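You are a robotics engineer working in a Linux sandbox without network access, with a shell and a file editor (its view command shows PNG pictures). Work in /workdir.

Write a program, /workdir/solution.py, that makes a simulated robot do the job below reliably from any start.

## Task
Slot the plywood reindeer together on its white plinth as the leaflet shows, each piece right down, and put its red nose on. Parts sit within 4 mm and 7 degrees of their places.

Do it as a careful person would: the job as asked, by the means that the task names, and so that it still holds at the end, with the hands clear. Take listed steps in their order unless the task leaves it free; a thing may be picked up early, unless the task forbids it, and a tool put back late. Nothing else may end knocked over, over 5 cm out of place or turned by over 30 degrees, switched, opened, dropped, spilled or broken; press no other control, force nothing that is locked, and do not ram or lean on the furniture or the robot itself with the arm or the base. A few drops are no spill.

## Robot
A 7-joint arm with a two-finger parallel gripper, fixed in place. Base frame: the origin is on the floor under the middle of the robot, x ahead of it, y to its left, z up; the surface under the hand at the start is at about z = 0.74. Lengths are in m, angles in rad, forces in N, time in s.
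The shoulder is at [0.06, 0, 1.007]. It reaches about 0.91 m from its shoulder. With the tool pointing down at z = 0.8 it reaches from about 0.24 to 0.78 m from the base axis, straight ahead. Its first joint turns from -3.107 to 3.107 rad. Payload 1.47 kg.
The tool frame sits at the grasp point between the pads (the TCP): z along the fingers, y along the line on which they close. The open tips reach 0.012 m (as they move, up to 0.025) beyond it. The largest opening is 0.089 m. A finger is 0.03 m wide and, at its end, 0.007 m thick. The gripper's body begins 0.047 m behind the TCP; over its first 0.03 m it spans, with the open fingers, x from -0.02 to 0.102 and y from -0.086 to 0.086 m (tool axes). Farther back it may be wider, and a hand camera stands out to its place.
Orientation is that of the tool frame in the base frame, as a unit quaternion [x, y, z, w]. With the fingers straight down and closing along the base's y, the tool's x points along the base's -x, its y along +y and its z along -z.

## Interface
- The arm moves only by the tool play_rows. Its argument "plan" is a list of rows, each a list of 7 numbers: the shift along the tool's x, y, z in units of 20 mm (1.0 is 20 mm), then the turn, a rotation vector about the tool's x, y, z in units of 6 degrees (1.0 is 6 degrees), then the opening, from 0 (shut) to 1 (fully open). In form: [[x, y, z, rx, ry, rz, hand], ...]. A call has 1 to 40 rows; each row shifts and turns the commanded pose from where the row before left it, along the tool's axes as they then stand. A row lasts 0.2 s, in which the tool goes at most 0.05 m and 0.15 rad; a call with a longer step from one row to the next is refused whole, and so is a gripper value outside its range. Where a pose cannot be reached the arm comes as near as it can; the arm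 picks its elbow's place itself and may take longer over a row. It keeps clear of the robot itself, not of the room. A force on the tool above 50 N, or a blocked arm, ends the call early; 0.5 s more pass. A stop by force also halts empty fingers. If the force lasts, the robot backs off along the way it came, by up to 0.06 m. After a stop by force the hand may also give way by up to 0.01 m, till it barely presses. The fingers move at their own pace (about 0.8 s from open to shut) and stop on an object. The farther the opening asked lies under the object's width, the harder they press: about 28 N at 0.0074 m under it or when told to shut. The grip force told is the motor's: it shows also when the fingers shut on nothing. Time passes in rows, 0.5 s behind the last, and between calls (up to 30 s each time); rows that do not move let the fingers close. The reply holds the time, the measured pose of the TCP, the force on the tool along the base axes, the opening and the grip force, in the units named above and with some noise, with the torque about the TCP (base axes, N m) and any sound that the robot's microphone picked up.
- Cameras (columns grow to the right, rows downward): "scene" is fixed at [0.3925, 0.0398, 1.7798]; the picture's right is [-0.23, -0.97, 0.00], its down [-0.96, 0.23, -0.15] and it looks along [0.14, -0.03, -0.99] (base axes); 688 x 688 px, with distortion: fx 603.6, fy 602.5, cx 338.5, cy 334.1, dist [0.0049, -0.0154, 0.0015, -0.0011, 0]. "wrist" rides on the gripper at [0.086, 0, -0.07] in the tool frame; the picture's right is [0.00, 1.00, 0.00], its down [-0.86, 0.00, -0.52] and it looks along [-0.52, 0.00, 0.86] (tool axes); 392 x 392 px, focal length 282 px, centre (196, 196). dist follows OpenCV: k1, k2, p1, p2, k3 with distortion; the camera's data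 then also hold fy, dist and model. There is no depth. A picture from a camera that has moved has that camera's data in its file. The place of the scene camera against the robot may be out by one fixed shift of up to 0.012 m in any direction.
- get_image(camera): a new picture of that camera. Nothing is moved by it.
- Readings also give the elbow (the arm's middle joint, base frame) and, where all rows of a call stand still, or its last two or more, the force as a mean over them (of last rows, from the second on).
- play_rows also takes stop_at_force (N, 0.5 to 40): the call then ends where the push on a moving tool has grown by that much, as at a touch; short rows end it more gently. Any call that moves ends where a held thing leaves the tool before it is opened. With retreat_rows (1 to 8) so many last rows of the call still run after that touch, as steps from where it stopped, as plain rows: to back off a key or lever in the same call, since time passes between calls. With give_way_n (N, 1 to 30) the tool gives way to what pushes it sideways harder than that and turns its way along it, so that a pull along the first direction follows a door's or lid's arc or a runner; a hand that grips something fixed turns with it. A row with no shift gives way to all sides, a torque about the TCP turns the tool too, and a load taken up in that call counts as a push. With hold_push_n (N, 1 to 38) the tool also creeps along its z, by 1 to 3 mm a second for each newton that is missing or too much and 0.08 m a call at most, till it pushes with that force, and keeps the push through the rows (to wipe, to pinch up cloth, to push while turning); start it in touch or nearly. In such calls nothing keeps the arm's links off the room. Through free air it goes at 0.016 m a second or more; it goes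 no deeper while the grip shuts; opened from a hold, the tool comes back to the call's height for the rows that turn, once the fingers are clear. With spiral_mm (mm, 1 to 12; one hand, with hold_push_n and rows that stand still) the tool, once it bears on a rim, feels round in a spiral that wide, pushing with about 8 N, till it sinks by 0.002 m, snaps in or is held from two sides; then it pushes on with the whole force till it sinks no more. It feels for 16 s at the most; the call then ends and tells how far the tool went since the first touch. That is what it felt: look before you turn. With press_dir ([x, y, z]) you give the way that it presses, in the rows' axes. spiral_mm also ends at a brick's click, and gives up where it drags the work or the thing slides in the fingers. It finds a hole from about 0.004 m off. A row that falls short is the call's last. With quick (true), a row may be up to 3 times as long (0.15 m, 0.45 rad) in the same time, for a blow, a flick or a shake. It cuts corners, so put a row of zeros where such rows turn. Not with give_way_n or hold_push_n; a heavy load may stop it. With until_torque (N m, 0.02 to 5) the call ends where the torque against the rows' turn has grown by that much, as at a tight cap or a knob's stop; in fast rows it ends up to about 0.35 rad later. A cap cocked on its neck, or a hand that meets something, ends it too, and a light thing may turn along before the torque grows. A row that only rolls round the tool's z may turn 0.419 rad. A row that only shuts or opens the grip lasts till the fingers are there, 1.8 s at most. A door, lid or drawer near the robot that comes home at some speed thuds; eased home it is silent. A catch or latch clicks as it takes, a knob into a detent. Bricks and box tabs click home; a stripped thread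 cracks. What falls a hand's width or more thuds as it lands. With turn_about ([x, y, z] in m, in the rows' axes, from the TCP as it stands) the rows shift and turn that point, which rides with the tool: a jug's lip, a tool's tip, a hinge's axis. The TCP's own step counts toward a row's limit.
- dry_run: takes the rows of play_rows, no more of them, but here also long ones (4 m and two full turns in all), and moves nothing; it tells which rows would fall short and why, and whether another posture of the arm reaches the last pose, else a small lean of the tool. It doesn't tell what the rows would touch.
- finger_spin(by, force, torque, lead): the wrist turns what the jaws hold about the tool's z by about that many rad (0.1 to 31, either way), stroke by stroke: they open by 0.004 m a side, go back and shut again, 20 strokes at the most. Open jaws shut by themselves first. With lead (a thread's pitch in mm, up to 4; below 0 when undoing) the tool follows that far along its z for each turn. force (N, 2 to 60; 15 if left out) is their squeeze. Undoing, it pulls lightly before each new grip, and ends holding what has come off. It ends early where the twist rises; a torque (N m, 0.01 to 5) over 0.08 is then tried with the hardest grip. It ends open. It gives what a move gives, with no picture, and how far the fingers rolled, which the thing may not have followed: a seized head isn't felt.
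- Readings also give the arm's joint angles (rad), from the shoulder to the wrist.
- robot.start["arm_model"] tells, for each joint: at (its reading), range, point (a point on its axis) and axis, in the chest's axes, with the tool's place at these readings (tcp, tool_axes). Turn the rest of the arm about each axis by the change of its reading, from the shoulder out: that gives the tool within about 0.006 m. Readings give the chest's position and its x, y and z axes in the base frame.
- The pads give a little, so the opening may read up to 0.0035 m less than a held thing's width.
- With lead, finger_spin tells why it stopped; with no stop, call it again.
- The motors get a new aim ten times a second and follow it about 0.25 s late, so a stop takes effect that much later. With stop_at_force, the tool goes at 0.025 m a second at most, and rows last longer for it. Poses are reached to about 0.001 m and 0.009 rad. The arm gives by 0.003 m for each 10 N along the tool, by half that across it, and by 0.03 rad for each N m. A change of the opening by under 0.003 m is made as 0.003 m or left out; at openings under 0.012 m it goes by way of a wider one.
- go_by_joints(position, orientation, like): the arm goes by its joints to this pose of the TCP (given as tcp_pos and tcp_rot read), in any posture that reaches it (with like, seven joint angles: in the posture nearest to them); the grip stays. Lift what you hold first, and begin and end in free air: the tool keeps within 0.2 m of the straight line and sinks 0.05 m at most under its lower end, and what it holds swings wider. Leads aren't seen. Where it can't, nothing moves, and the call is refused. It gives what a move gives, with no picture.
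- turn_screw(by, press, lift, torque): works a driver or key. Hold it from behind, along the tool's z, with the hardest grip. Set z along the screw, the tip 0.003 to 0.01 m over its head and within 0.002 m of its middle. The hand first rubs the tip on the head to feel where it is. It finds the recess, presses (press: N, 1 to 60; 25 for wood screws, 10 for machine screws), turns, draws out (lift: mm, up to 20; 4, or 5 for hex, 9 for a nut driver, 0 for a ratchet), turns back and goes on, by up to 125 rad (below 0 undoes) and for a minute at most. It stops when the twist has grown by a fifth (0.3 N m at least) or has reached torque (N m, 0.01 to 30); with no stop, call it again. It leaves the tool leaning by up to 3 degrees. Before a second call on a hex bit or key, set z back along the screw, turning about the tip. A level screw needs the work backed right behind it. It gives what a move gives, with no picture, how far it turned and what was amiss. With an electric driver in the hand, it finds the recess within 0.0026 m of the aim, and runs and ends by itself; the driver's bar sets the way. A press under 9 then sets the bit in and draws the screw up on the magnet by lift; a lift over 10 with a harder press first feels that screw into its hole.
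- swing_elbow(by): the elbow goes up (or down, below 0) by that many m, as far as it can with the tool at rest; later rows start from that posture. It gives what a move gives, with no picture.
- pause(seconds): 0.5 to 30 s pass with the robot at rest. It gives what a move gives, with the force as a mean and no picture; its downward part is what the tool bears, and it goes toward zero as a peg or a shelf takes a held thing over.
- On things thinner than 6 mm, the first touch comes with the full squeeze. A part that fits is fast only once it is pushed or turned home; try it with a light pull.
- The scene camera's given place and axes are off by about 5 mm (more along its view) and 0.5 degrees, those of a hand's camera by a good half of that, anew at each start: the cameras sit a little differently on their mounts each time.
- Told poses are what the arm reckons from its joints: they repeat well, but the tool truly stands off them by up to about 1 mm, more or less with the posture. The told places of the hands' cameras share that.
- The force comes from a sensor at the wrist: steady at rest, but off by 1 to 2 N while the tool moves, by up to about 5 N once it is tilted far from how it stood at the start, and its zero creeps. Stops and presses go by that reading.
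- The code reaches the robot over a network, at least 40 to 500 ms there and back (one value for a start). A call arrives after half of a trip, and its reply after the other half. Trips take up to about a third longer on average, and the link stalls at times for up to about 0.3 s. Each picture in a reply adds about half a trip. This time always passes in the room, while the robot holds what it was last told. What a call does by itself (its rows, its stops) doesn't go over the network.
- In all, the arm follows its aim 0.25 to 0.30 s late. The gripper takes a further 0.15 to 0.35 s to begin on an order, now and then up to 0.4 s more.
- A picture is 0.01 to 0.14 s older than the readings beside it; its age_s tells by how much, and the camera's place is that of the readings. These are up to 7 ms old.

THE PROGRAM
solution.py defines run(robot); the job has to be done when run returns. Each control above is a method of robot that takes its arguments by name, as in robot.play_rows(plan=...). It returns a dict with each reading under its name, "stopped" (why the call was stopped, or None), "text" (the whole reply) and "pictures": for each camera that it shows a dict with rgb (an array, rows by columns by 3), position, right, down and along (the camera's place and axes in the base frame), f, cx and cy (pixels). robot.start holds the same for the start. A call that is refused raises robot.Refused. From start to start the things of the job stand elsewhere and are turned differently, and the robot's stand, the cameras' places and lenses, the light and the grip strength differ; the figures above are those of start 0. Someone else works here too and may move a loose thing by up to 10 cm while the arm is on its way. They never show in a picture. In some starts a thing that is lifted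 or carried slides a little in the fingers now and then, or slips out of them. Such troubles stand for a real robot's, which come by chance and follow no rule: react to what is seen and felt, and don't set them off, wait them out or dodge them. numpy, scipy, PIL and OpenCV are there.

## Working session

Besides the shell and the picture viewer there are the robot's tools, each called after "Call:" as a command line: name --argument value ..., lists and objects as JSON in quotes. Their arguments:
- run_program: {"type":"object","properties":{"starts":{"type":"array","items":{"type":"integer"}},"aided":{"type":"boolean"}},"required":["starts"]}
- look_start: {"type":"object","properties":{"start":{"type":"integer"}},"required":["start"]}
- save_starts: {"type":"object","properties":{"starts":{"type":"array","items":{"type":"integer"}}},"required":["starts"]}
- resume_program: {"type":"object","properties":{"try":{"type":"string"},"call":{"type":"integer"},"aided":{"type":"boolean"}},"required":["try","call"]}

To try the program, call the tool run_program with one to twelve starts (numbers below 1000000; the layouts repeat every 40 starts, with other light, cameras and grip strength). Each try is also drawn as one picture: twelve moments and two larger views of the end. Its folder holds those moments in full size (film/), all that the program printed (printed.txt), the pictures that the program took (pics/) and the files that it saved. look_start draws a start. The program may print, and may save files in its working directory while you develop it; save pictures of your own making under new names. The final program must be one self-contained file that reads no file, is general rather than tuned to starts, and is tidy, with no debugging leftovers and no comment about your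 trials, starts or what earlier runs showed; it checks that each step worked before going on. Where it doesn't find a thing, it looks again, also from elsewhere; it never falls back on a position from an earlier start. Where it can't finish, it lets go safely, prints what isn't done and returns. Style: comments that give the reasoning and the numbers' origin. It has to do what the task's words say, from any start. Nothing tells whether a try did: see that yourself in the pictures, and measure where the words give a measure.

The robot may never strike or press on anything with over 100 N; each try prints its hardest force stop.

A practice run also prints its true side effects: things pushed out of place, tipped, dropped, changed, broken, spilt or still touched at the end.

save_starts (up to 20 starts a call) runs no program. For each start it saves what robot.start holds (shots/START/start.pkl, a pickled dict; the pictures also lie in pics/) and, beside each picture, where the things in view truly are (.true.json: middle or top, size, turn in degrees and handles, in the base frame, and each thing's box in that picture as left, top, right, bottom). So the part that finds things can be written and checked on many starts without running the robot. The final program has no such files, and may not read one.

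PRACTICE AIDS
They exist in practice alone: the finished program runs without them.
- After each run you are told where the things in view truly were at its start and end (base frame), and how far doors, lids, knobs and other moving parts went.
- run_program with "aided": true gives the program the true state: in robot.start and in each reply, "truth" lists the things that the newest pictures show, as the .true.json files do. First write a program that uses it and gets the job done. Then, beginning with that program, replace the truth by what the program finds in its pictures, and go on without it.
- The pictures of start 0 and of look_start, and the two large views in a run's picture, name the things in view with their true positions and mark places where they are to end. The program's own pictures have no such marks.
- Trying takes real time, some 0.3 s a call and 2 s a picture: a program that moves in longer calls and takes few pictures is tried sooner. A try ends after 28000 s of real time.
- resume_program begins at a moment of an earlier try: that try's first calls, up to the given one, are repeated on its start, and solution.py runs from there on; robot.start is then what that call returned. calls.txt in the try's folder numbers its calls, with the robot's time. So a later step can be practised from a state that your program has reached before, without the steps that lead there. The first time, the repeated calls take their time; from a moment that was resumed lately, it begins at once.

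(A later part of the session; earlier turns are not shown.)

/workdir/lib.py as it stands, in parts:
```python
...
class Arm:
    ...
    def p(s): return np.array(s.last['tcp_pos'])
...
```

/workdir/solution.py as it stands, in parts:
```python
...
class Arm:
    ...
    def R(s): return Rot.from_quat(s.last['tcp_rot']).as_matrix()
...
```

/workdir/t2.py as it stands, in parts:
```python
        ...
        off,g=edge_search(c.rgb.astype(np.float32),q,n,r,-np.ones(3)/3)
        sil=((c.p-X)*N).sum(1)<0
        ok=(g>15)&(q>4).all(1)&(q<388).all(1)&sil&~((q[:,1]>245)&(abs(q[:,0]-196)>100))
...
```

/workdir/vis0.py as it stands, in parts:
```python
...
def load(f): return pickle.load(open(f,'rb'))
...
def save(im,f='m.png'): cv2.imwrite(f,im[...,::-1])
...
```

Call:
run_program --starts '[0]' --aided true

```text
start 0: the program ran to its end; ended at 56 s after 90 calls; force stops 0; side effects: none; picture: runs/008_start0/film.png
truly, at the start (base frame, m): pair of reindeer legs middle [0.567, 0.335, 0.8], turned -90.0 degrees; pair of reindeer legs middle [0.567, 0.275, 0.8], turned -90.0 degrees; reindeer body middle [0.697, 0.262, 0.812], turned -90.0 degrees; reindeer saddle middle [0.567, -0.245, 0.772], turned -90.0 degrees; reindeer ears middle [0.567, -0.31, 0.764], turned -90.0 degrees; reindeer antlers middle [0.567, -0.18, 0.794], turned -90.0 degrees; reindeer nose middle [0.687, -0.215, 0.766], turned -90.0 degrees; reindeer plinth middle [0.582, 0.01, 0.762], turned -90.0 degrees; reindeer work board middle [0.637, 0.01, 0.752], turned -90.0 degrees
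truly, at the end (base frame, m): pair of reindeer legs middle [0.567, 0.335, 0.8], turned -90.0 degrees; pair of reindeer legs middle [0.567, 0.275, 0.8], turned -90.0 degrees; reindeer body middle [0.697, 0.262, 0.812], turned -90.0 degrees; reindeer saddle middle [0.567, -0.245, 0.772], turned -90.0 degrees; reindeer ears middle [0.567, -0.31, 0.764], turned -90.0 degrees; reindeer antlers middle [0.567, -0.18, 0.794], turned -90.0 degrees; reindeer nose middle [0.687, -0.215, 0.766], turned -90.0 degrees; reindeer plinth middle [0.582, 0.01, 0.762], turned -90.0 degrees; reindeer work board middle [0.637, 0.01, 0.752], turned -90.0 degrees; reindeer leaflet middle [0.896, 0.057, 0.873], turned -89.0 degrees
26  0.66] [-0.04  0.11  0.01] [0.124, 0.199, -0.028, 1.874, 0.005, 1.07, 0.093]
[0.  0.3 0. ]{} 33.9 [ 0.1 -0.6  0.1] [ 0.88 -1.56  0.66] [-0.04  0.1   0.01] [0.124, 0.199, -0.028, 1.874, 0.005, 1.07, 0.093]
[ 0.  -0.3  0. ]{} 34.8 [ 0.1 -0.3  0.1] [ 0.88 -1.26  0.66] [-0.04  0.1   0.01] [0.124, 0.199, -0.028, 1.874, 0.005, 1.07, 0.093]
[ 0.  -0.3  0. ]{} 35.7 [ 0.1 -0.   0.1] [ 0.88 -0.97  0.66] [-0.04  0.1   0.01] [0.124, 0.199, -0.028, 1.874, 0.005, 1.07, 0.093]
[ 0.  -0.3  0. ]{} 36.6 [0.1 0.3 0.1] [ 0.87 -0.66  0.66] [-0.04  0.11  0.01] [0.124, 0.199, -0.028, 1.874, 0.005, 1.07, 0.093]
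[ 0.  -0.3  0. ]{} 37.5 [0.1 0.6 0.1] [ 0.88 -0.36  0.66] [-0.04  0.1   0.01] [0.124, 0.199, -0.028, 1.874, 0.005, 1.07, 0.093]
[ 0.  -0.3  0. ]{} 38.4 [-0.1  0.   0.2] [ 0.59 -1.2   0.54] [-0.07  0.1   0.01] [0.122, 0.197, -0.028, 1.876, 0.007, 1.07, 0.091]
[ 0.  0. -3.]{'stop_at_force': 10} 39.3 [0.1 0.  0.1] [ 0.77 -1.    0.36] [-0.06  0.11  0.02] [0.122, 0.201, -0.028, 1.88, 0.007, 1.061, 0.091]
[ 0.  0. -3.]{'stop_at_force': 10} 40.2 [ 0.2 -0.2 -0.1] [ 1.07 -1.2   0.06] [-0.06  0.11  0.02] [0.122, 0.204, -0.028, 1.885, 0.007, 1.054, 0.091]
[ 0.  0. -3.]{'stop_at_force': 10} 41.1 [ 0.1 -0.2 -0.4] [ 0.75 -1.09 -0.02] [-0.06  0.12  0.01] [0.122, 0.208, -0.028, 1.89, 0.007, 1.045, 0.091]
[ 0.  0. -3.]{'stop_at_force': 10} 42.0 [ 0.1 -0.1 -0.6] [ 0.65 -1.07  0.08] [-0.04  0.12  0.01] [0.122, 0.211, -0.028, 1.895, 0.007, 1.037, 0.091]
[ 0.  0. -3.]{'stop_at_force': 10} 42.9 [ 0.  -0.1 -0.6] [ 0.64 -1.19  0.11] [-0.06  0.14  0.01] [0.122, 0.215, -0.028, 1.901, 0.007, 1.03, 0.091]
[ 0.  0. -3.]{'stop_at_force': 10} 43.8 [ 0.2  0.  -0.4] [ 1.23 -0.98 -0.1 ] [-0.06  0.13  0.  ] [0.122, 0.218, -0.028, 1.904, 0.007, 1.023, 0.091]
[ 0.  0. -5.]{} 45.5 [ 0.3 -0.1  0.1] [ 0.68 -0.98  0.56] [-0.05  0.1   0.01] [0.122, 0.222, -0.028, 1.911, 0.007, 1.009, 0.091]
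[ 0.  0. -5.]{} 47.2 [ 0.4  0.  -0.1] [ 1.15 -1.21  0.07] [-0.07  0.12  0.01] [0.12, 0.229, -0.028, 1.918, 0.007, 0.995, 0.091]
[ 0.  0. -5.]{} 48.9 [ 0.3 -0.2  0.1] [ 0.94 -0.99  0.49] [-0.06  0.13  0.02] [0.12, 0.234, -0.028, 1.925, 0.007, 0.983, 0.091]
[ 0.  0. -5.]{} 50.6 [ 0.   0.1 -0.4] [ 0.75 -1.05  0.08] [-0.04  0.12  0.  ] [0.12, 0.241, -0.028, 1.934, 0.007, 0.969, 0.091]
[0. 0. 0.]{}   53.3 [0.1 0.1 0. ] [ 0.89 -1.05  0.34] [-0.04  0.1   0.  ] [0.12, 0.241, -0.028, 1.934, 0.007, 0.969, 0.091]
[0. 0. 0.]{}   56.0 [0.1 0.1 0. ] [ 0.89 -1.05  0.34] [-0.04  0.1   0.  ] [0.12, 0.241, -0.028, 1.934, 0.007, 0.969, 0.091]
```

```bash
cd /workdir; cat runs/008_start0/printed.txt
```

```text
start          3.6 [ 0.1 -0.1 -0.2] [ 0.66 -1.02  0.26] [-0.09  0.04  0.15] [0.122, 0.188, -0.028, 1.859, 0.005, 1.094, 0.089]
[0. 0. 0.]{}   4.6 [ 0.1  0.  -0.1] [ 0.7  -0.91  0.34] [-0.06  0.09  0.03] [0.124, 0.19, -0.03, 1.857, 0.007, 1.096, 0.091]
[0. 0. 0.]{}   5.5 [ 0.1  0.  -0.2] [ 0.7  -0.91  0.34] [-0.06  0.09  0.03] [0.124, 0.19, -0.03, 1.857, 0.007, 1.096, 0.091]
[0. 0. 0.]{}   6.4 [ 0.1  0.  -0.1] [ 0.7  -0.91  0.34] [-0.06  0.09  0.03] [0.124, 0.188, -0.03, 1.857, 0.007, 1.096, 0.091]
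[0. 0. 0.]{}   7.3 [ 0.1  0.  -0.1] [ 0.7  -0.91  0.34] [-0.06  0.09  0.03] [0.124, 0.188, -0.03, 1.857, 0.007, 1.096, 0.091]
pause          10.0 [ 0.1  0.  -0.1] [ 0.7  -0.91  0.34] [-0.06  0.09  0.03] [0.124, 0.188, -0.03, 1.857, 0.007, 1.096, 0.091]
[  0.   0. -10.]{} 11.1 [-0.2  0.  -0.2] [ 0.74 -0.77 -0.02] [-0.04  0.13  0.01] [0.124, 0.199, -0.03, 1.876, 0.007, 1.068, 0.091]
[  0.   0. -10.]{} 12.2 [ 0.1 -0.1 -0.2] [ 0.96 -0.8   0.07] [-0.07  0.11  0.01] [0.122, 0.209, -0.03, 1.892, 0.007, 1.044, 0.091]
[  0.   0. -10.]{} 13.3 [-0.2  0.2 -0.6] [ 0.79 -1.01 -0.05] [-0.07  0.17  0.01] [0.122, 0.22, -0.03, 1.908, 0.007, 1.016, 0.091]
[  0.   0. -10.]{} 14.4 [ 0.3  0.  -0.2] [ 1.09 -0.93  0.24] [-0.06  0.1   0.03] [0.122, 0.232, -0.028, 1.922, 0.007, 0.99, 0.091]
[ 0.  0. 10.]{} 16.3 [ 0.  -0.2 -0.1] [ 0.57 -1.    0.27] [-0.06  0.11  0.02] [0.122, 0.218, -0.028, 1.908, 0.007, 1.016, 0.091]
[ 0.  0. 10.]{} 18.2 [ 0.2 -0.1 -0.1] [ 0.78 -0.89  0.36] [-0.06  0.1   0.01] [0.122, 0.208, -0.028, 1.892, 0.007, 1.042, 0.091]
[ 0.  0. 10.]{} 20.1 [-0.1  0.   0. ] [ 0.59 -1.09  0.44] [-0.05  0.1   0.02] [0.122, 0.197, -0.028, 1.876, 0.007, 1.07, 0.091]
[0.3 0.  0. ]{} 21.0 [-0.5  0.   0. ] [ 0.29 -1.09  0.44] [-0.05  0.1   0.02] [0.122, 0.197, -0.028, 1.876, 0.007, 1.07, 0.091]
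[0.3 0.  0. ]{} 21.9 [ 0.2 -0.2  0.1] [ 0.77 -1.27  0.46] [-0.04  0.11  0.01] [0.122, 0.201, -0.028, 1.871, 0.007, 1.07, 0.091]
[0.3 0.  0. ]{} 22.8 [-0.1 -0.2  0.1] [ 0.37 -1.17  0.46] [-0.04  0.11  0.02] [0.122, 0.201, -0.028, 1.871, 0.007, 1.07, 0.091]
[0.3 0.  0. ]{} 23.8 [-0.4 -0.1  0.1] [ 0.08 -1.17  0.46] [-0.04  0.1   0.02] [0.122, 0.201, -0.028, 1.871, 0.007, 1.07, 0.091]
[0.3 0.  0. ]{} 24.8 [-0.7 -0.1  0.1] [ 0.2  -1.19  0.54] [-0.04  0.09  0.03] [0.122, 0.201, -0.028, 1.871, 0.007, 1.07, 0.091]
[-0.3  0.   0. ]{} 25.7 [-0.4 -0.2  0.1] [ 0.08 -1.18  0.45] [-0.04  0.1   0.02] [0.122, 0.201, -0.028, 1.871, 0.007, 1.07, 0.091]
[-0.3  0.   0. ]{} 26.6 [ 0.  -0.2  0.2] [ 0.48 -1.27  0.46] [-0.04  0.1   0.02] [0.122, 0.201, -0.028, 1.871, 0.007, 1.07, 0.091]
[-0.3  0.   0. ]{} 27.5 [ 0.3 -0.2  0.1] [ 0.78 -1.27  0.46] [-0.04  0.1   0.02] [0.122, 0.201, -0.028, 1.871, 0.007, 1.07, 0.091]
[-0.3  0.   0. ]{} 28.4 [ 0.6 -0.2  0.2] [ 1.08 -1.27  0.46] [-0.04  0.1   0.02] [0.122, 0.201, -0.028, 1.871, 0.007, 1.07, 0.091]
[-0.3  0.   0. ]{} 29.3 [-0.3  0.1  0.1] [ 0.59 -0.92  0.64] [-0.06  0.1   0.02] [0.122, 0.197, -0.028, 1.876, 0.007, 1.07, 0.091]
[0.  0.3 0. ]{} 30.3 [-0.2 -0.3  0.1] [ 0.58 -1.3   0.65] [-0.06  0.1   0.02] [0.122, 0.197, -0.028, 1.876, 0.007, 1.07, 0.091]
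[0.  0.3 0. ]{} 31.1 [0.1 0.4 0.2] [ 0.88 -0.48  0.66] [-0.04  0.1   0.02] [0.124, 0.199, -0.028, 1.874, 0.005, 1.07, 0.093]
[0.  0.3 0. ]{} 32.0 [ 0.1 -0.   0.1] [ 0.87 -0.96  0.66] [-0.04  0.11  0.01] [0.124, 0.199, -0.028, 1.874, 0.005, 1.07, 0.093]
[0.  0.3 0. ]{} 33.0 [ 0.1 -0.3  0.1] [ 0.87 -1.26  0.66] [-0.04  0.11  0.01] [0.124, 0.199, -0.028, 1.874, 0.005, 1.07, 0.093]
[0.  0.3 0. ]{} 33.9 [ 0.1 -0.6  0.1] [ 0.88 -1.56  0.66] [-0.04  0.1   0.01] [0.124, 0.199, -0.028, 1.874, 0.005, 1.07, 0.093]
[ 0.  -0.3  0. ]{} 34.8 [ 0.1 -0.3  0.1] [ 0.88 -1.26  0.66] [-0.04  0.1   0.01] [0.124, 0.199, -0.028, 1.874, 0.005, 1.07, 0.093]
[ 0.  -0.3  0. ]{} 35.7 [ 0.1 -0.   0.1] [ 0.88 -0.97  0.66] [-0.04  0.1   0.01] [0.124, 0.199, -0.028, 1.874, 0.005, 1.07, 0.093]
[ 0.  -0.3  0. ]{} 36.6 [0.1 0.3 0.1] [ 0.87 -0.66  0.66] [-0.04  0.11  0.01] [0.124, 0.199, -0.028, 1.874, 0.005, 1.07, 0.093]
[ 0.  -0.3  0. ]{} 37.5 [0.1 0.6 0.1] [ 0.88 -0.36  0.66] [-0.04  0.1   0.01] [0.124, 0.199, -0.028, 1.874, 0.005, 1.07, 0.093]
[ 0.  -0.3  0. ]{} 38.4 [-0.1  0.   0.2] [ 0.59 -1.2   0.54] [-0.07  0.1   0.01] [0.122, 0.197, -0.028, 1.876, 0.007, 1.07, 0.091]
[ 0.  0. -3.]{'stop_at_force': 10} 39.3 [0.1 0.  0.1] [ 0.77 -1.    0.36] [-0.06  0.11  0.02] [0.122, 0.201, -0.028, 1.88, 0.007, 1.061, 0.091]
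[ 0.  0. -3.]{'stop_at_force': 10} 40.2 [ 0.2 -0.2 -0.1] [ 1.07 -1.2   0.06] [-0.06  0.11  0.02] [0.122, 0.204, -0.028, 1.885, 0.007, 1.054, 0.091]
[ 0.  0. -3.]{'stop_at_force': 10} 41.1 [ 0.1 -0.2 -0.4] [ 0.75 -1.09 -0.02] [-0.06  0.12  0.01] [0.122, 0.208, -0.028, 1.89, 0.007, 1.045, 0.091]
[ 0.  0. -3.]{'stop_at_force': 10} 42.0 [ 0.1 -0.1 -0.6] [ 0.65 -1.07  0.08] [-0.04  0.12  0.01] [0.122, 0.211, -0.028, 1.895, 0.007, 1.037, 0.091]
[ 0.  0. -3.]{'stop_at_force': 10} 42.9 [ 0.  -0.1 -0.6] [ 0.64 -1.19  0.11] [-0.06  0.14  0.01] [0.122, 0.215, -0.028, 1.901, 0.007, 1.03, 0.091]
[ 0.  0. -3.]{'stop_at_force': 10} 43.8 [ 0.2  0.  -0.4] [ 1.23 -0.98 -0.1 ] [-0.06  0.13  0.  ] [0.122, 0.218, -0.028, 1.904, 0.007, 1.023, 0.091]
[ 0.  0. -5.]{} 45.5 [ 0.3 -0.1  0.1] [ 0.68 -0.98  0.56] [-0.05  0.1   0.01] [0.122, 0.222, -0.028, 1.911, 0.007, 1.009, 0.091]
[ 0.  0. -5.]{} 47.2 [ 0.4  0.  -0.1] [ 1.15 -1.21  0.07] [-0.07  0.12  0.01] [0.12, 0.229, -0.028, 1.918, 0.007, 0.995, 0.091]
[ 0.  0. -5.]{} 48.9 [ 0.3 -0.2  0.1] [ 0.94 -0.99  0.49] [-0.06  0.13  0.02] [0.12, 0.234, -0.028, 1.925, 0.007, 0.983, 0.091]
[ 0.  0. -5.]{} 50.6 [ 0.   0.1 -0.4] [ 0.75 -1.05  0.08] [-0.04  0.12  0.  ] [0.12, 0.241, -0.028, 1.934, 0.007, 0.969, 0.091]
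[0. 0. 0.]{}   53.3 [0.1 0.1 0. ] [ 0.89 -1.05  0.34] [-0.04  0.1   0.  ] [0.12, 0.241, -0.028, 1.934, 0.007, 0.969, 0.091]
[0. 0. 0.]{}   56.0 [0.1 0.1 0. ] [ 0.89 -1.05  0.34] [-0.04  0.1   0.  ] [0.12, 0.241, -0.028, 1.934, 0.007, 0.969, 0.091]
```

```bash
cd /workdir; cat > t4.py <<'E'
from vis0 import *
ims=[]
for s in range(12):
    d=load(f'shots/{s}/start.pkl'); p=d['pictures']['wrist']
    Rt=Rot.from_quat(d['tcp_rot']).as_matrix()
    Rc=np.array([p['right'],p['down'],p['along']]).T
    M=np.array([[0,1,0],[-.8563,0,-.5165],[-.5165,0,.8563]]).T
    g=p['rgb'].astype(float).max(2)<55
    ys,xs=np.nonzero(g[230:,:196]); ys2,xs2=np.nonzero(g[230:,196:])
    print(s,np.round(Rt.T@(p['position']-d['tcp_pos'])*1000,1),np.round(np.degrees(Rot.from_matrix(M.T@Rt.T@Rc).as_rotvec()),2),ys.min(),xs.max(),ys2.min(),xs2.min())
    ims.append(p['rgb'])
save(np.vstack([np.hstack(ims[i*4:i*4+4]) for i in range(3)]))
E
python3 t4.py
```

```text
0 [ 85.7  -0.7 -70.5] [-0.02 -0.07  0.02] 20 195 21 0
1 [ 85.    0.4 -70.3] [ 0.02 -0.03 -0.04] 22 195 22 0
2 [ 86.   -1.3 -70.5] [-0.13 -0.02 -0.04] 24 194 23 5
3 [ 87.   -0.2 -70.1] [-0.04  0.07  0.05] 18 86 19 9
4 [ 85.5  -1.1 -70.2] [-0.11  0.02  0.04] 11 195 0 0
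5 [ 87.1   1.  -70.1] [-0.12 -0.09 -0.09] 24 92 24 36
6 [ 85.5  -0.8 -70.6] [-0.08 -0.08 -0.12] 1 195 22 0
7 [ 84.9  -0.3 -70.5] [ 0.03 -0.1   0.05] 22 193 23 0
8 [ 85.9  -1.  -70.4] [-0.02 -0.09  0.04] 9 193 8 1
9 [ 84.9  -0.5 -70.5] [-0.07  0.02  0.03] 12 195 0 0
10 [ 86.9  -0.4 -70.4] [ 0.06 -0.02  0.06] 16 188 0 0
11 [ 86.3  -1.1 -70.4] [-0.11  0.   -0.02] 16 191 19 14
```

View /workdir/m.png

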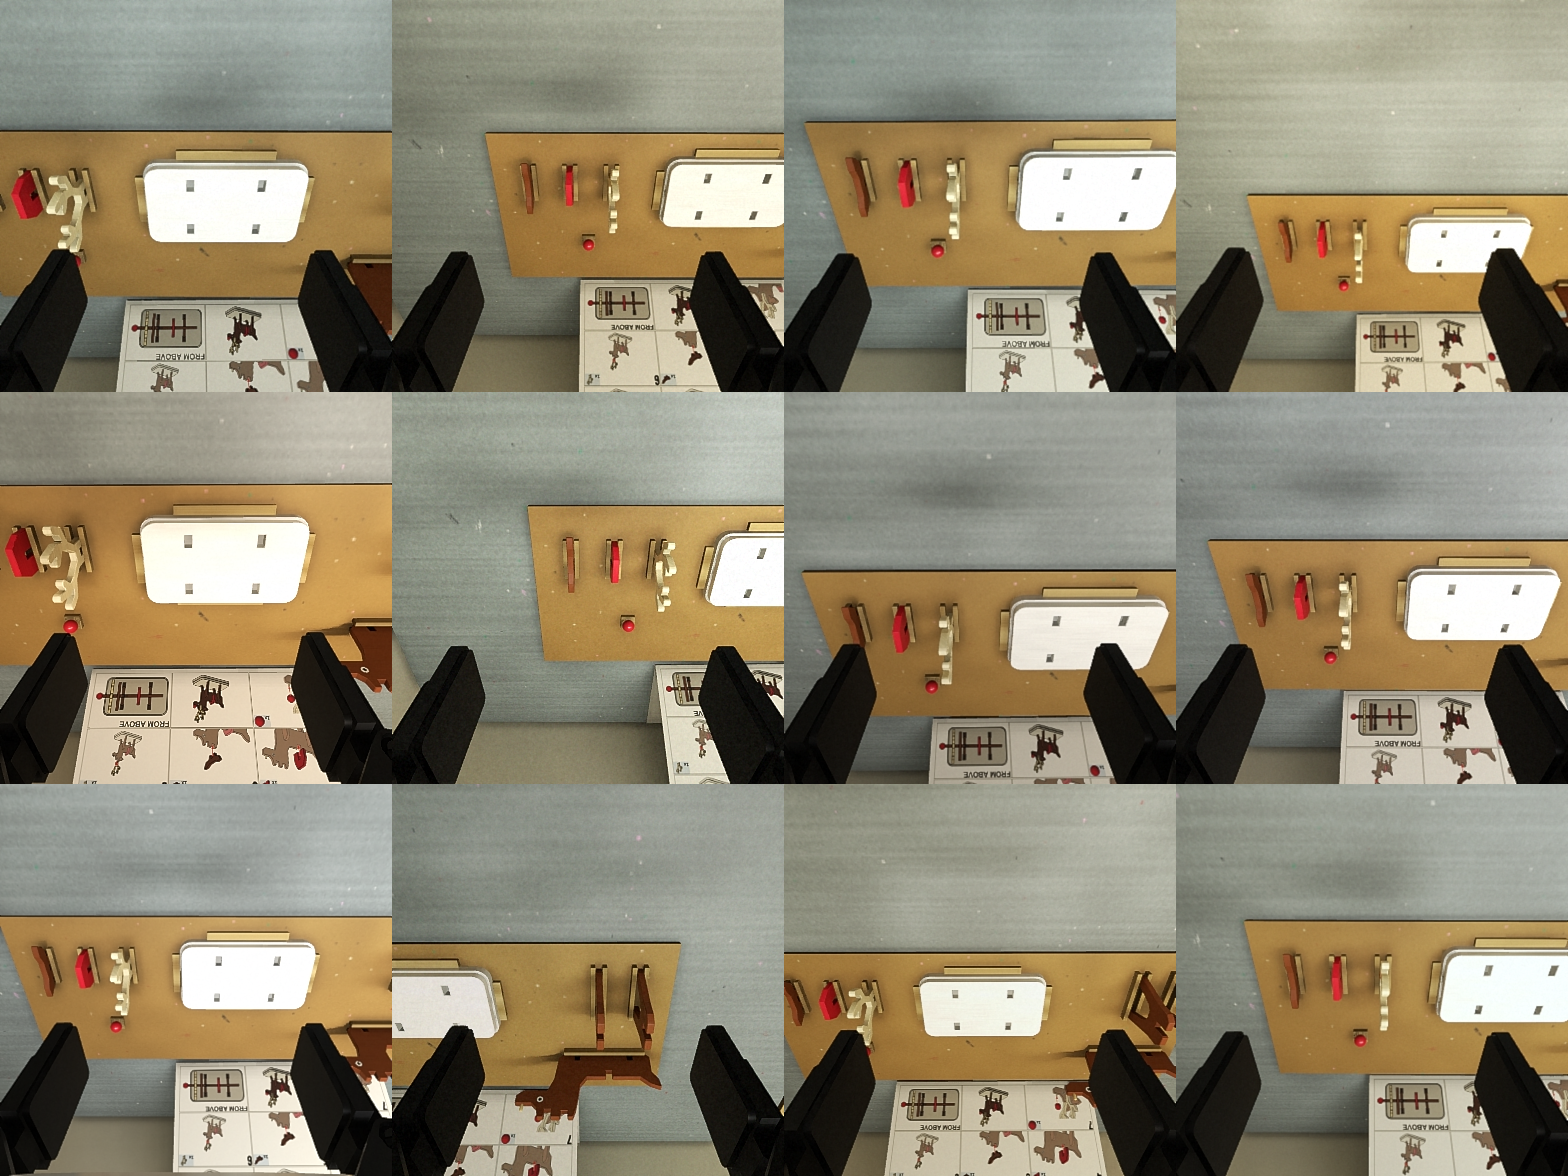

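```bash
cd /workdir; cat > t5.py <<'E'
from vis0 import *
import glob
M=np.array([[0,1,0],[-.8563,0,-.5165],[-.5165,0,.8563]]).T
for f in [f'runs/006_start0/cal{i}.pkl' for i in range(13)]+[f'runs/006_start0/{n}.pkl' for n in 'legA legA2 ant ant2 ear sad'.split()]:
    d=load(f); p=d['pictures']['wrist']
    Rc=np.array([p['right'],p['down'],p['along']]).T; Rt=Rc@M.T
    e=(p['position']-d['tcp_pos'])*1000-Rt@[86,0,-70]
    print(f[-10:],np.round(e,2),np.round(Rt.T@e,2),np.round(np.degrees(Rot.from_matrix(Rot.from_quat(d['tcp_rot']).as_matrix().T@Rt).as_rotvec()),2))
E
python3 t5.py
sed -e 's/^cams=.*/cams=[]\nM=np.array([[0,1,0],[-.8563,0,-.5165],[-.5165,0,.8563]]).T\nfor i in range(13):\n    d=load(f"runs\/006_start0\/cal{i}.pkl"); p=d["pictures"]["wrist"]\n    if sys.argv[1]=="t": p["position"]=d["tcp_pos"]+np.array([p["right"],p["down"],p["along"]]).T@M.T@[.086,0,-.07]\n    cams.append(Cam(p))/' -e 's/sil=((c.p-X)\*N).sum(1)<0/sil=np.where(np.arange(len(X))<88,((c.p-X)*N).sum(1)<0,((c.p-X)*N).sum(1)<-0.3*(c.p[2]-775))/' t2.py > t2b.py; python3 t2b.py c | tail -16; python3 t2b.py t | tail -16
```

```text
0/cal0.pkl [ 0.77 -1.02  0.46] [ 0.77  1.02 -0.46] [-0.1   0.01  0.04]
0/cal1.pkl [ 0.75 -1.06  0.43] [ 0.85  1.06 -0.13] [-0.09 -0.05 -0.07]
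0/cal2.pkl [ 0.52 -1.13  0.13] [ 1.17  0.43 -0.12] [ 0.02 -0.11 -0.07]
0/cal3.pkl [ 0.48 -1.02  0.47] [ 1.02 -0.48 -0.47] [-0.05  0.02 -0.04]
0/cal4.pkl [ 0.6  -1.03  0.68] [ 1.21 -0.6  -0.27] [-0.05 -0.06 -0.04]
0/cal5.pkl [ 0.72 -0.97  0.37] [ 1.07  0.18 -0.64] [-0.16 -0.04 -0.06]
0/cal6.pkl [ 0.55 -1.07  0.15] [ 0.5   1.07 -0.29] [-0.11 -0.07  0.08]
0/cal7.pkl [ 0.75 -0.86  0.51] [-0.08  1.14 -0.51] [-0.02 -0.04 -0.04]
0/cal8.pkl [ 0.59 -0.48  0.47] [-0.48  0.59 -0.47] [-0.06 -0.06 -0.01]
0/cal9.pkl [ 0.64 -0.73  0.55] [-0.49  0.64 -0.77] [-0.01 -0.15 -0.02]
/cal10.pkl [ 0.54 -0.62  0.54] [-0.06  0.82 -0.54] [-0.   -0.09 -0.01]
/cal11.pkl [ 0.65 -1.05  0.27] [ 0.65  1.05 -0.27] [-0.01 -0.    0.02]
/cal12.pkl [ 0.56 -0.98  0.47] [ 0.56  0.98 -0.47] [-0.03  0.    0.01]
0/legA.pkl [ 0.64 -1.29  0.11] [ 1.07 -0.65 -0.72] [-0.11  0.03  0.03]
/legA2.pkl [ 0.48 -1.09  0.23] [ 1.01 -0.48 -0.49] [ 0.05 -0.02 -0.08]
t0/ant.pkl [ 0.73 -0.77  0.34] [-0.83  0.73  0.08] [ 0.05 -0.12  0.03]
0/ant2.pkl [ 0.43 -0.88  0.4 ] [-0.95  0.43 -0.17] [-0.04 -0.15  0.02]
t0/ear.pkl [ 0.18 -0.89  0.08] [ 0.78 -0.18 -0.43] [ 0.01 -0.01  0.04]
t0/sad.pkl [ 0.39 -1.39  0.2 ] [ 1.25 -0.39 -0.64] [ 0.04  0.05 -0.01]
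[ 1.5400e+00 -6.4000e-01  9.7000e-01 -0.0000e+00 -7.0000e-02 -1.1000e-01
  5.8261e+02  9.2900e+00  7.7508e+02  2.0000e-02  4.4980e+01  3.3930e+01
  4.9700e+00  8.4600e+00  1.0188e+02  5.6920e+01] [0.16 0.25 0.14 0.22 0.34 0.14 0.18 0.23 0.31 0.2  0.22 0.24 0.19]
0 [ 0.1  -0.    0.01  0.01] 0.15
1 [-0.23  0.07 -0.17  0.04] 0.21
2 [-0.04  0.11 -0.2  -0.  ] 0.11
3 [-0.01 -0.02 -0.05 -0.03] 0.21
4 [ 0.1   0.02 -0.06 -0.09] 0.31
5 [ 0.08  0.12 -0.06 -0.02] 0.07
6 [-0.09 -0.05 -0.11  0.05] 0.17
7 [0.15 0.05 0.35 0.01] 0.17
8 [0.1  0.16 0.07 0.  ] 0.26
9 [-0.14  0.08 -0.02  0.04] 0.14
10 [-0.06  0.02  0.11 -0.02] 0.14
11 [-0.08 -0.1  -0.1   0.01] 0.17
12 [-0.02 -0.06  0.15 -0.1 ] 0.17
[ 1.4500e+00 -8.4000e-01  4.8000e-01 -2.0000e-02 -3.0000e-02 -1.5000e-01
  5.8208e+02  1.0220e+01  7.7474e+02  7.0000e-02  4.5060e+01  3.4020e+01
  4.9600e+00  8.5300e+00  1.0204e+02  5.6980e+01] [0.17 0.32 0.17 0.26 0.37 0.1  0.18 0.2  0.29 0.22 0.21 0.19 0.2 ]
0 [ 0.01  0.04 -0.06  0.02] 0.15
1 [-0.3   0.14 -0.13  0.04] 0.22
2 [0.02 0.13 0.05 0.  ] 0.11
3 [-0.01 -0.18 -0.04 -0.02] 0.21
4 [-0.02 -0.04 -0.27 -0.09] 0.3
5 [-0.04 -0.02 -0.09 -0.01] 0.07
6 [0.05 0.04 0.08 0.06] 0.16
7 [0.06 0.1  0.23 0.01] 0.17
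8 [ 0.1  -0.01  0.09  0.02] 0.25
9 [-0.2   0.06 -0.08  0.04] 0.15
10 [ 0.07 -0.1  -0.   -0.01] 0.14
11 [-0.01  0.02  0.07  0.02] 0.17
12 [-0.   -0.13 -0.05 -0.1 ] 0.18
```

```bash
cd /workdir; cat > lib.py <<'E'
import numpy as np, pickle, time
from scipy.spatial.transform import Rotation as Rot
def pose(p=(0,0,0),**turns):
    T=np.eye(4); T[:3,3]=p
    for ax,a in turns.items(): T[:3,:3]=T[:3,:3]@Rot.from_euler(ax,a,degrees=True).as_matrix()
    return T
inv=np.linalg.inv
def tool(p,yaw,lean=0): return pose(p,z=yaw,y=180-lean)
def viewpose(target,dist,yaw,pitch):
    T=tool((0,0,0),yaw,pitch-31.1); R=T[:3,:3]
    T[:3,3]=np.array(target)-R@np.array([-0.5165,0,0.8563])*dist-R@[86,0,-70]
    return T
class Arm:
    def __init__(s,robot):
        s.r=robot; s.last=robot.start; s.hand=1.0; s.aim=s.T
    @property
    def T(s):
        T=pose(np.array(s.last['tcp_pos'])*1000); T[:3,:3]=Rot.from_quat(s.last['tcp_rot']).as_matrix(); return T
    def joints(s,T,like):
        s.last=s.r.go_by_joints(position=list(map(float,T[:3,3]/1000)),orientation=list(map(float,Rot.from_matrix(T[:3,:3]).as_quat())),like=like); s.aim=T.copy()
    def go(s,*Ts,step=40,settle=0,**k):
        rows=[]; A=s.aim
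        for B in Ts:
            rv=Rot.from_matrix(A[:3,:3].T@B[:3,:3]).as_rotvec(); d=B[:3,3]-A[:3,3]
            n=max(1,int(np.ceil(max(np.linalg.norm(d)/step,np.linalg.norm(rv)/0.14))))
            for i in range(n):
                Ri=A[:3,:3]@Rot.from_rotvec(rv*i/n).as_matrix()
                rows.append([float(v) for v in [*(Ri.T@d/n/20),*(np.degrees(rv)/n/6),s.hand]])
            A=B
        rows+=[[0,0,0,0,0,0,s.hand]]*settle
        for i in range(0,len(rows),40): s.last=s.r.play_rows(plan=rows[i:i+40],**k)
        if s.last['stopped']:
            u=d/(np.linalg.norm(d)+1e-9); A=A.copy(); A[:3,3]+=u*(u@(s.T[:3,3]-A[:3,3]))
        s.aim=A.copy()
        return s.last
    def by(s,d,**k): return s.go(pose(d)@s.aim,**k)
    def grip(s,w):
        s.hand=float(np.clip(w/88.8,0,1))
        s.last=s.r.play_rows(plan=[[0,0,0,0,0,0,s.hand]])
        return s.last
    def snap(s,name,cam='wrist'):
        r={**s.last,**s.r.get_image(camera=cam)}
        pickle.dump(r,open(name+'.pkl','wb'))
        return r
    def st(s,tag): 
        l=s.last; print(tag.ljust(8),l['t'],np.round(s.T[:3,3],1),np.round(s.T[:3,3]-s.aim[:3,3],1),l['ft_force'],l['wrist_torque'],l['width'],l['grip_force'],(l['stopped'] or '')[:60],l.get('sound',''))
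E
cat > ex1.py <<'E'
def run(robot):
    a=Arm(robot)
    a.joints(tool((500,10,1050),180),[0,0,0,1.8,0,1.35,0])
    P=pose((582.1,10.2,774.8),z=-90)
    def views(name,tgt,L,back):
        for i,(d,yaw,pitch) in enumerate(L):
            T=viewpose(tgt,d,yaw,pitch); H=T.copy(); H[2,3]=back
            up=a.aim.copy(); up[2,3]=back
            a.go(up,H,T,settle=2); a.snap(f'{name}{i}')
        up=a.aim.copy(); up[2,3]=back; a.go(up)
    def job(name,src,G,dst,lift,enter,short,carry,opening=30):
        a.hand=opening/88.8
        up=a.aim.copy(); up[2,3]=carry
        T=src@G; H=T.copy(); H[2,3]=min(carry,990)
        a.go(up,H,pose((0,0,45))@T,settle=1); a.snap(name+'_pre')
        a.go(T,step=10,settle=1); a.st('around'); a.grip(0); a.st('grip'); a.snap(name+'_grip')
        a.by((0,0,lift),step=10); a.st('lift')
        T=dst@G; H2=T.copy(); H2[2,3]=carry
        a.go(H,H2,pose((0,0,enter+15))@T,step=30); a.go(pose((0,0,enter+4))@T,step=5,settle=1); a.snap(name+'_hover'); a.st('hover')
        for h in np.r_[np.arange(enter,short-0.1,-2.0)]:
            a.go(pose((0,0,h))@T,step=2,stop_at_force=15); a.st(f'{h}')
            if a.last['stopped']: break
        a.snap(name+'_down')
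        a.grip(opening); a.st('open'); a.snap(name+'_open')
        a.by((0,0,45),step=15,settle=1); a.snap(name+'_after')
    X=lambda x,y:pose((x,y,749),z=0)
    Z=pose(z=90)
    job('leg1',X(567,275),tool((0,0,97),180),P@pose((45,0,-12))@Z,30,12,-2,960)
    job('leg2',X(567,335),tool((0,0,97),180),P@pose((-45,0,-12))@Z,30,12,-2,1000)
    views('legs',(582,10,830),[(170,90,55),(170,270,55),(170,135,45),(170,225,45)],950)
    B=P@pose((0,0,-12+80-22))
    job('body',pose((697,284.5,749),z=-90),tool((62,0,105),0,-30),B,30,44,-2,1000)
    views('bodyon',(582,-10,880),[(230,180,50),(230,135,50),(230,225,50),(200,90,45)],1020)
    job('saddle',X(567,-245),tool((0,0,27+25),180),B@pose((-8,0,19))@Z,30,37,11,1030,22)
    a.go(pose((0,0,60))@a.aim)
    job('ears',X(567,-310),tool((0,0,15+25),180),B@pose((59.8,0,104))@Z,30,22,8,1030,22)
    job('antlers',X(567,-180),tool((0,0,29+25),180),B@pose((83.7,0,100))@Z,30,26,0,1060,16)
    views('all',(582,-30,930),[(230,180,50),(230,135,50),(230,225,50),(200,90,55)],1070)
E
cat lib.py ex1.py > solution.py
```

```text
(no output)
```

Call:
run_program --starts '[0]' --aided true

```text
start 0: the program ran to its end; ended at 216 s after 189 calls; force stops 0; side effects: none; picture: runs/009_start0/film.png
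truly, at the start (base frame, m): pair of reindeer legs middle [0.567, 0.335, 0.8], turned -90.0 degrees; pair of reindeer legs middle [0.567, 0.275, 0.8], turned -90.0 degrees; reindeer body middle [0.697, 0.262, 0.812], turned -90.0 degrees; reindeer saddle middle [0.567, -0.245, 0.772], turned -90.0 degrees; reindeer ears middle [0.567, -0.31, 0.764], turned -90.0 degrees; reindeer antlers middle [0.567, -0.18, 0.794], turned -90.0 degrees; reindeer nose middle [0.687, -0.215, 0.766], turned -90.0 degrees; reindeer plinth middle [0.582, 0.01, 0.762], turned -90.0 degrees; reindeer work board middle [0.637, 0.01, 0.752], turned -90.0 degrees
truly, at the end (base frame, m): pair of reindeer legs middle [0.582, 0.055, 0.814], turned -90.0 degrees; pair of reindeer legs middle [0.582, -0.035, 0.814], turned -90.0 degrees; reindeer body middle [0.697, 0.262, 0.812], turned -90.0 degrees; reindeer saddle middle [0.567, -0.245, 0.772], turned -90.0 degrees; reindeer ears middle [0.567, -0.31, 0.764], turned -90.0 degrees; reindeer antlers middle [0.567, -0.18, 0.794], turned -90.0 degrees; reindeer nose middle [0.687, -0.215, 0.766], turned -90.0 degrees
0.0, -0.7] [-0.02, -0.04, -0.01] 0.0 22.7  
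12.0     169.0 [ 561.2   53.5 1124.6] [-20.9 103.1 147.8] [0.2, 0.1, -0.7] [-0.02, 0.02, 0.0] 0.0 22.7  
10.0     169.8 [ 561.    53.5 1123.4] [-21.1 103.1 148.6] [-0.1, 0.1, -0.7] [-0.02, -0.02, 0.01] 0.0 22.3  
8.0      170.7 [ 562.3   53.2 1121.2] [-19.8 102.8 148.4] [-0.2, 0.1, -0.7] [-0.03, -0.05, 0.0] 0.0 22.7  
open     171.9 [ 561.8   52.1 1121.4] [-20.3 101.7 148.6] [-0.1, 0.1, -0.6] [-0.04, -0.02, 0.01] 0.022 0.1  
around   178.5 [496.8 124.3 929.1] [-70.2 304.3 126.1] [-0.1, 0.3, -0.8] [-0.05, -0.02, -0.02] 0.016 0.0  
grip     179.9 [496.8 124.4 929.1] [-70.2 304.4 126.1] [0.0, 0.4, -0.7] [-0.07, -0.02, -0.02] 0.0 23.1  
lift     181.2 [491.5 127.2 959.1] [-75.5 307.2 126.1] [-0.2, 0.1, -1.0] [-0.03, -0.06, -0.01] 0.0 23.0  
hover    185.8 [ 538.1   70.1 1148.4] [-44.  143.6 143.6] [-0.1, 0.3, -0.9] [-0.05, -0.03, 0.0] 0.0 22.9  
26.0     186.9 [ 538.3   69.9 1143.8] [-43.8 143.4 143. ] [0.0, 0.3, -0.5] [-0.06, -0.01, -0.01] 0.0 22.6  
24.0     187.7 [ 538.7   69.8 1142. ] [-43.4 143.3 143.2] [0.1, -0.1, -0.5] [0.02, 0.01, 0.0] 0.0 22.3  
22.0     188.5 [ 539.    69.7 1140.3] [-43.1 143.2 143.5] [0.0, 0.2, -0.6] [-0.03, 0.0, -0.01] 0.0 22.9  
20.0     189.3 [ 540.    69.2 1138. ] [-42.1 142.7 143.2] [0.0, 0.3, -0.7] [-0.05, -0.02, -0.01] 0.0 22.7  
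18.0     190.2 [ 539.8   69.1 1135.8] [-42.3 142.6 143. ] [0.0, 0.1, -0.8] [-0.03, -0.02, 0.0] 0.0 22.8  
16.0     191.0 [ 539.8   68.9 1133.6] [-42.3 142.4 142.8] [-0.1, 0.3, -0.8] [-0.05, -0.03, 0.0] 0.0 23.1  
14.0     191.8 [ 541.    68.8 1132.5] [-41.1 142.3 143.7] [-0.1, 0.3, -0.7] [-0.06, -0.03, 0.0] 0.0 22.5  
12.0     192.6 [ 540.8   68.  1130.8] [-41.3 141.5 144. ] [0.0, 0.3, -0.9] [-0.05, -0.02, 0.0] 0.0 22.6  
10.0     193.4 [ 540.7   67.9 1128.3] [-41.4 141.4 143.5] [-0.1, 0.3, -0.4] [-0.04, -0.01, 0.0] 0.0 22.6  
8.0      194.2 [ 541.7   67.6 1126.4] [-40.4 141.1 143.6] [0.1, 0.1, -0.7] [-0.03, 0.01, 0.0] 0.0 22.9  
6.0      195.0 [ 541.6   67.6 1124.2] [-40.5 141.1 143.4] [-0.1, 0.2, -0.6] [-0.03, -0.02, 0.0] 0.0 22.8  
4.0      195.8 [ 542.7   67.5 1122.1] [-39.4 141.  143.3] [-0.1, 0.3, -0.8] [-0.04, -0.02, -0.01] 0.0 23.0  
2.0      196.7 [ 542.6   67.6 1120.2] [-39.5 141.1 143.4] [-0.1, 0.1, -0.5] [-0.02, 0.0, -0.01] 0.0 22.9  
0.0      197.5 [ 542.6   67.2 1118.2] [-39.5 140.7 143.4] [0.0, 0.1, -0.5] [-0.02, -0.01, 0.0] 0.0 22.4  
open     199.0 [ 542.5   67.2 1118.3] [-39.6 140.7 143.5] [-0.1, 0.1, -0.5] [-0.01, -0.02, 0.0] 0.016 0.1
```

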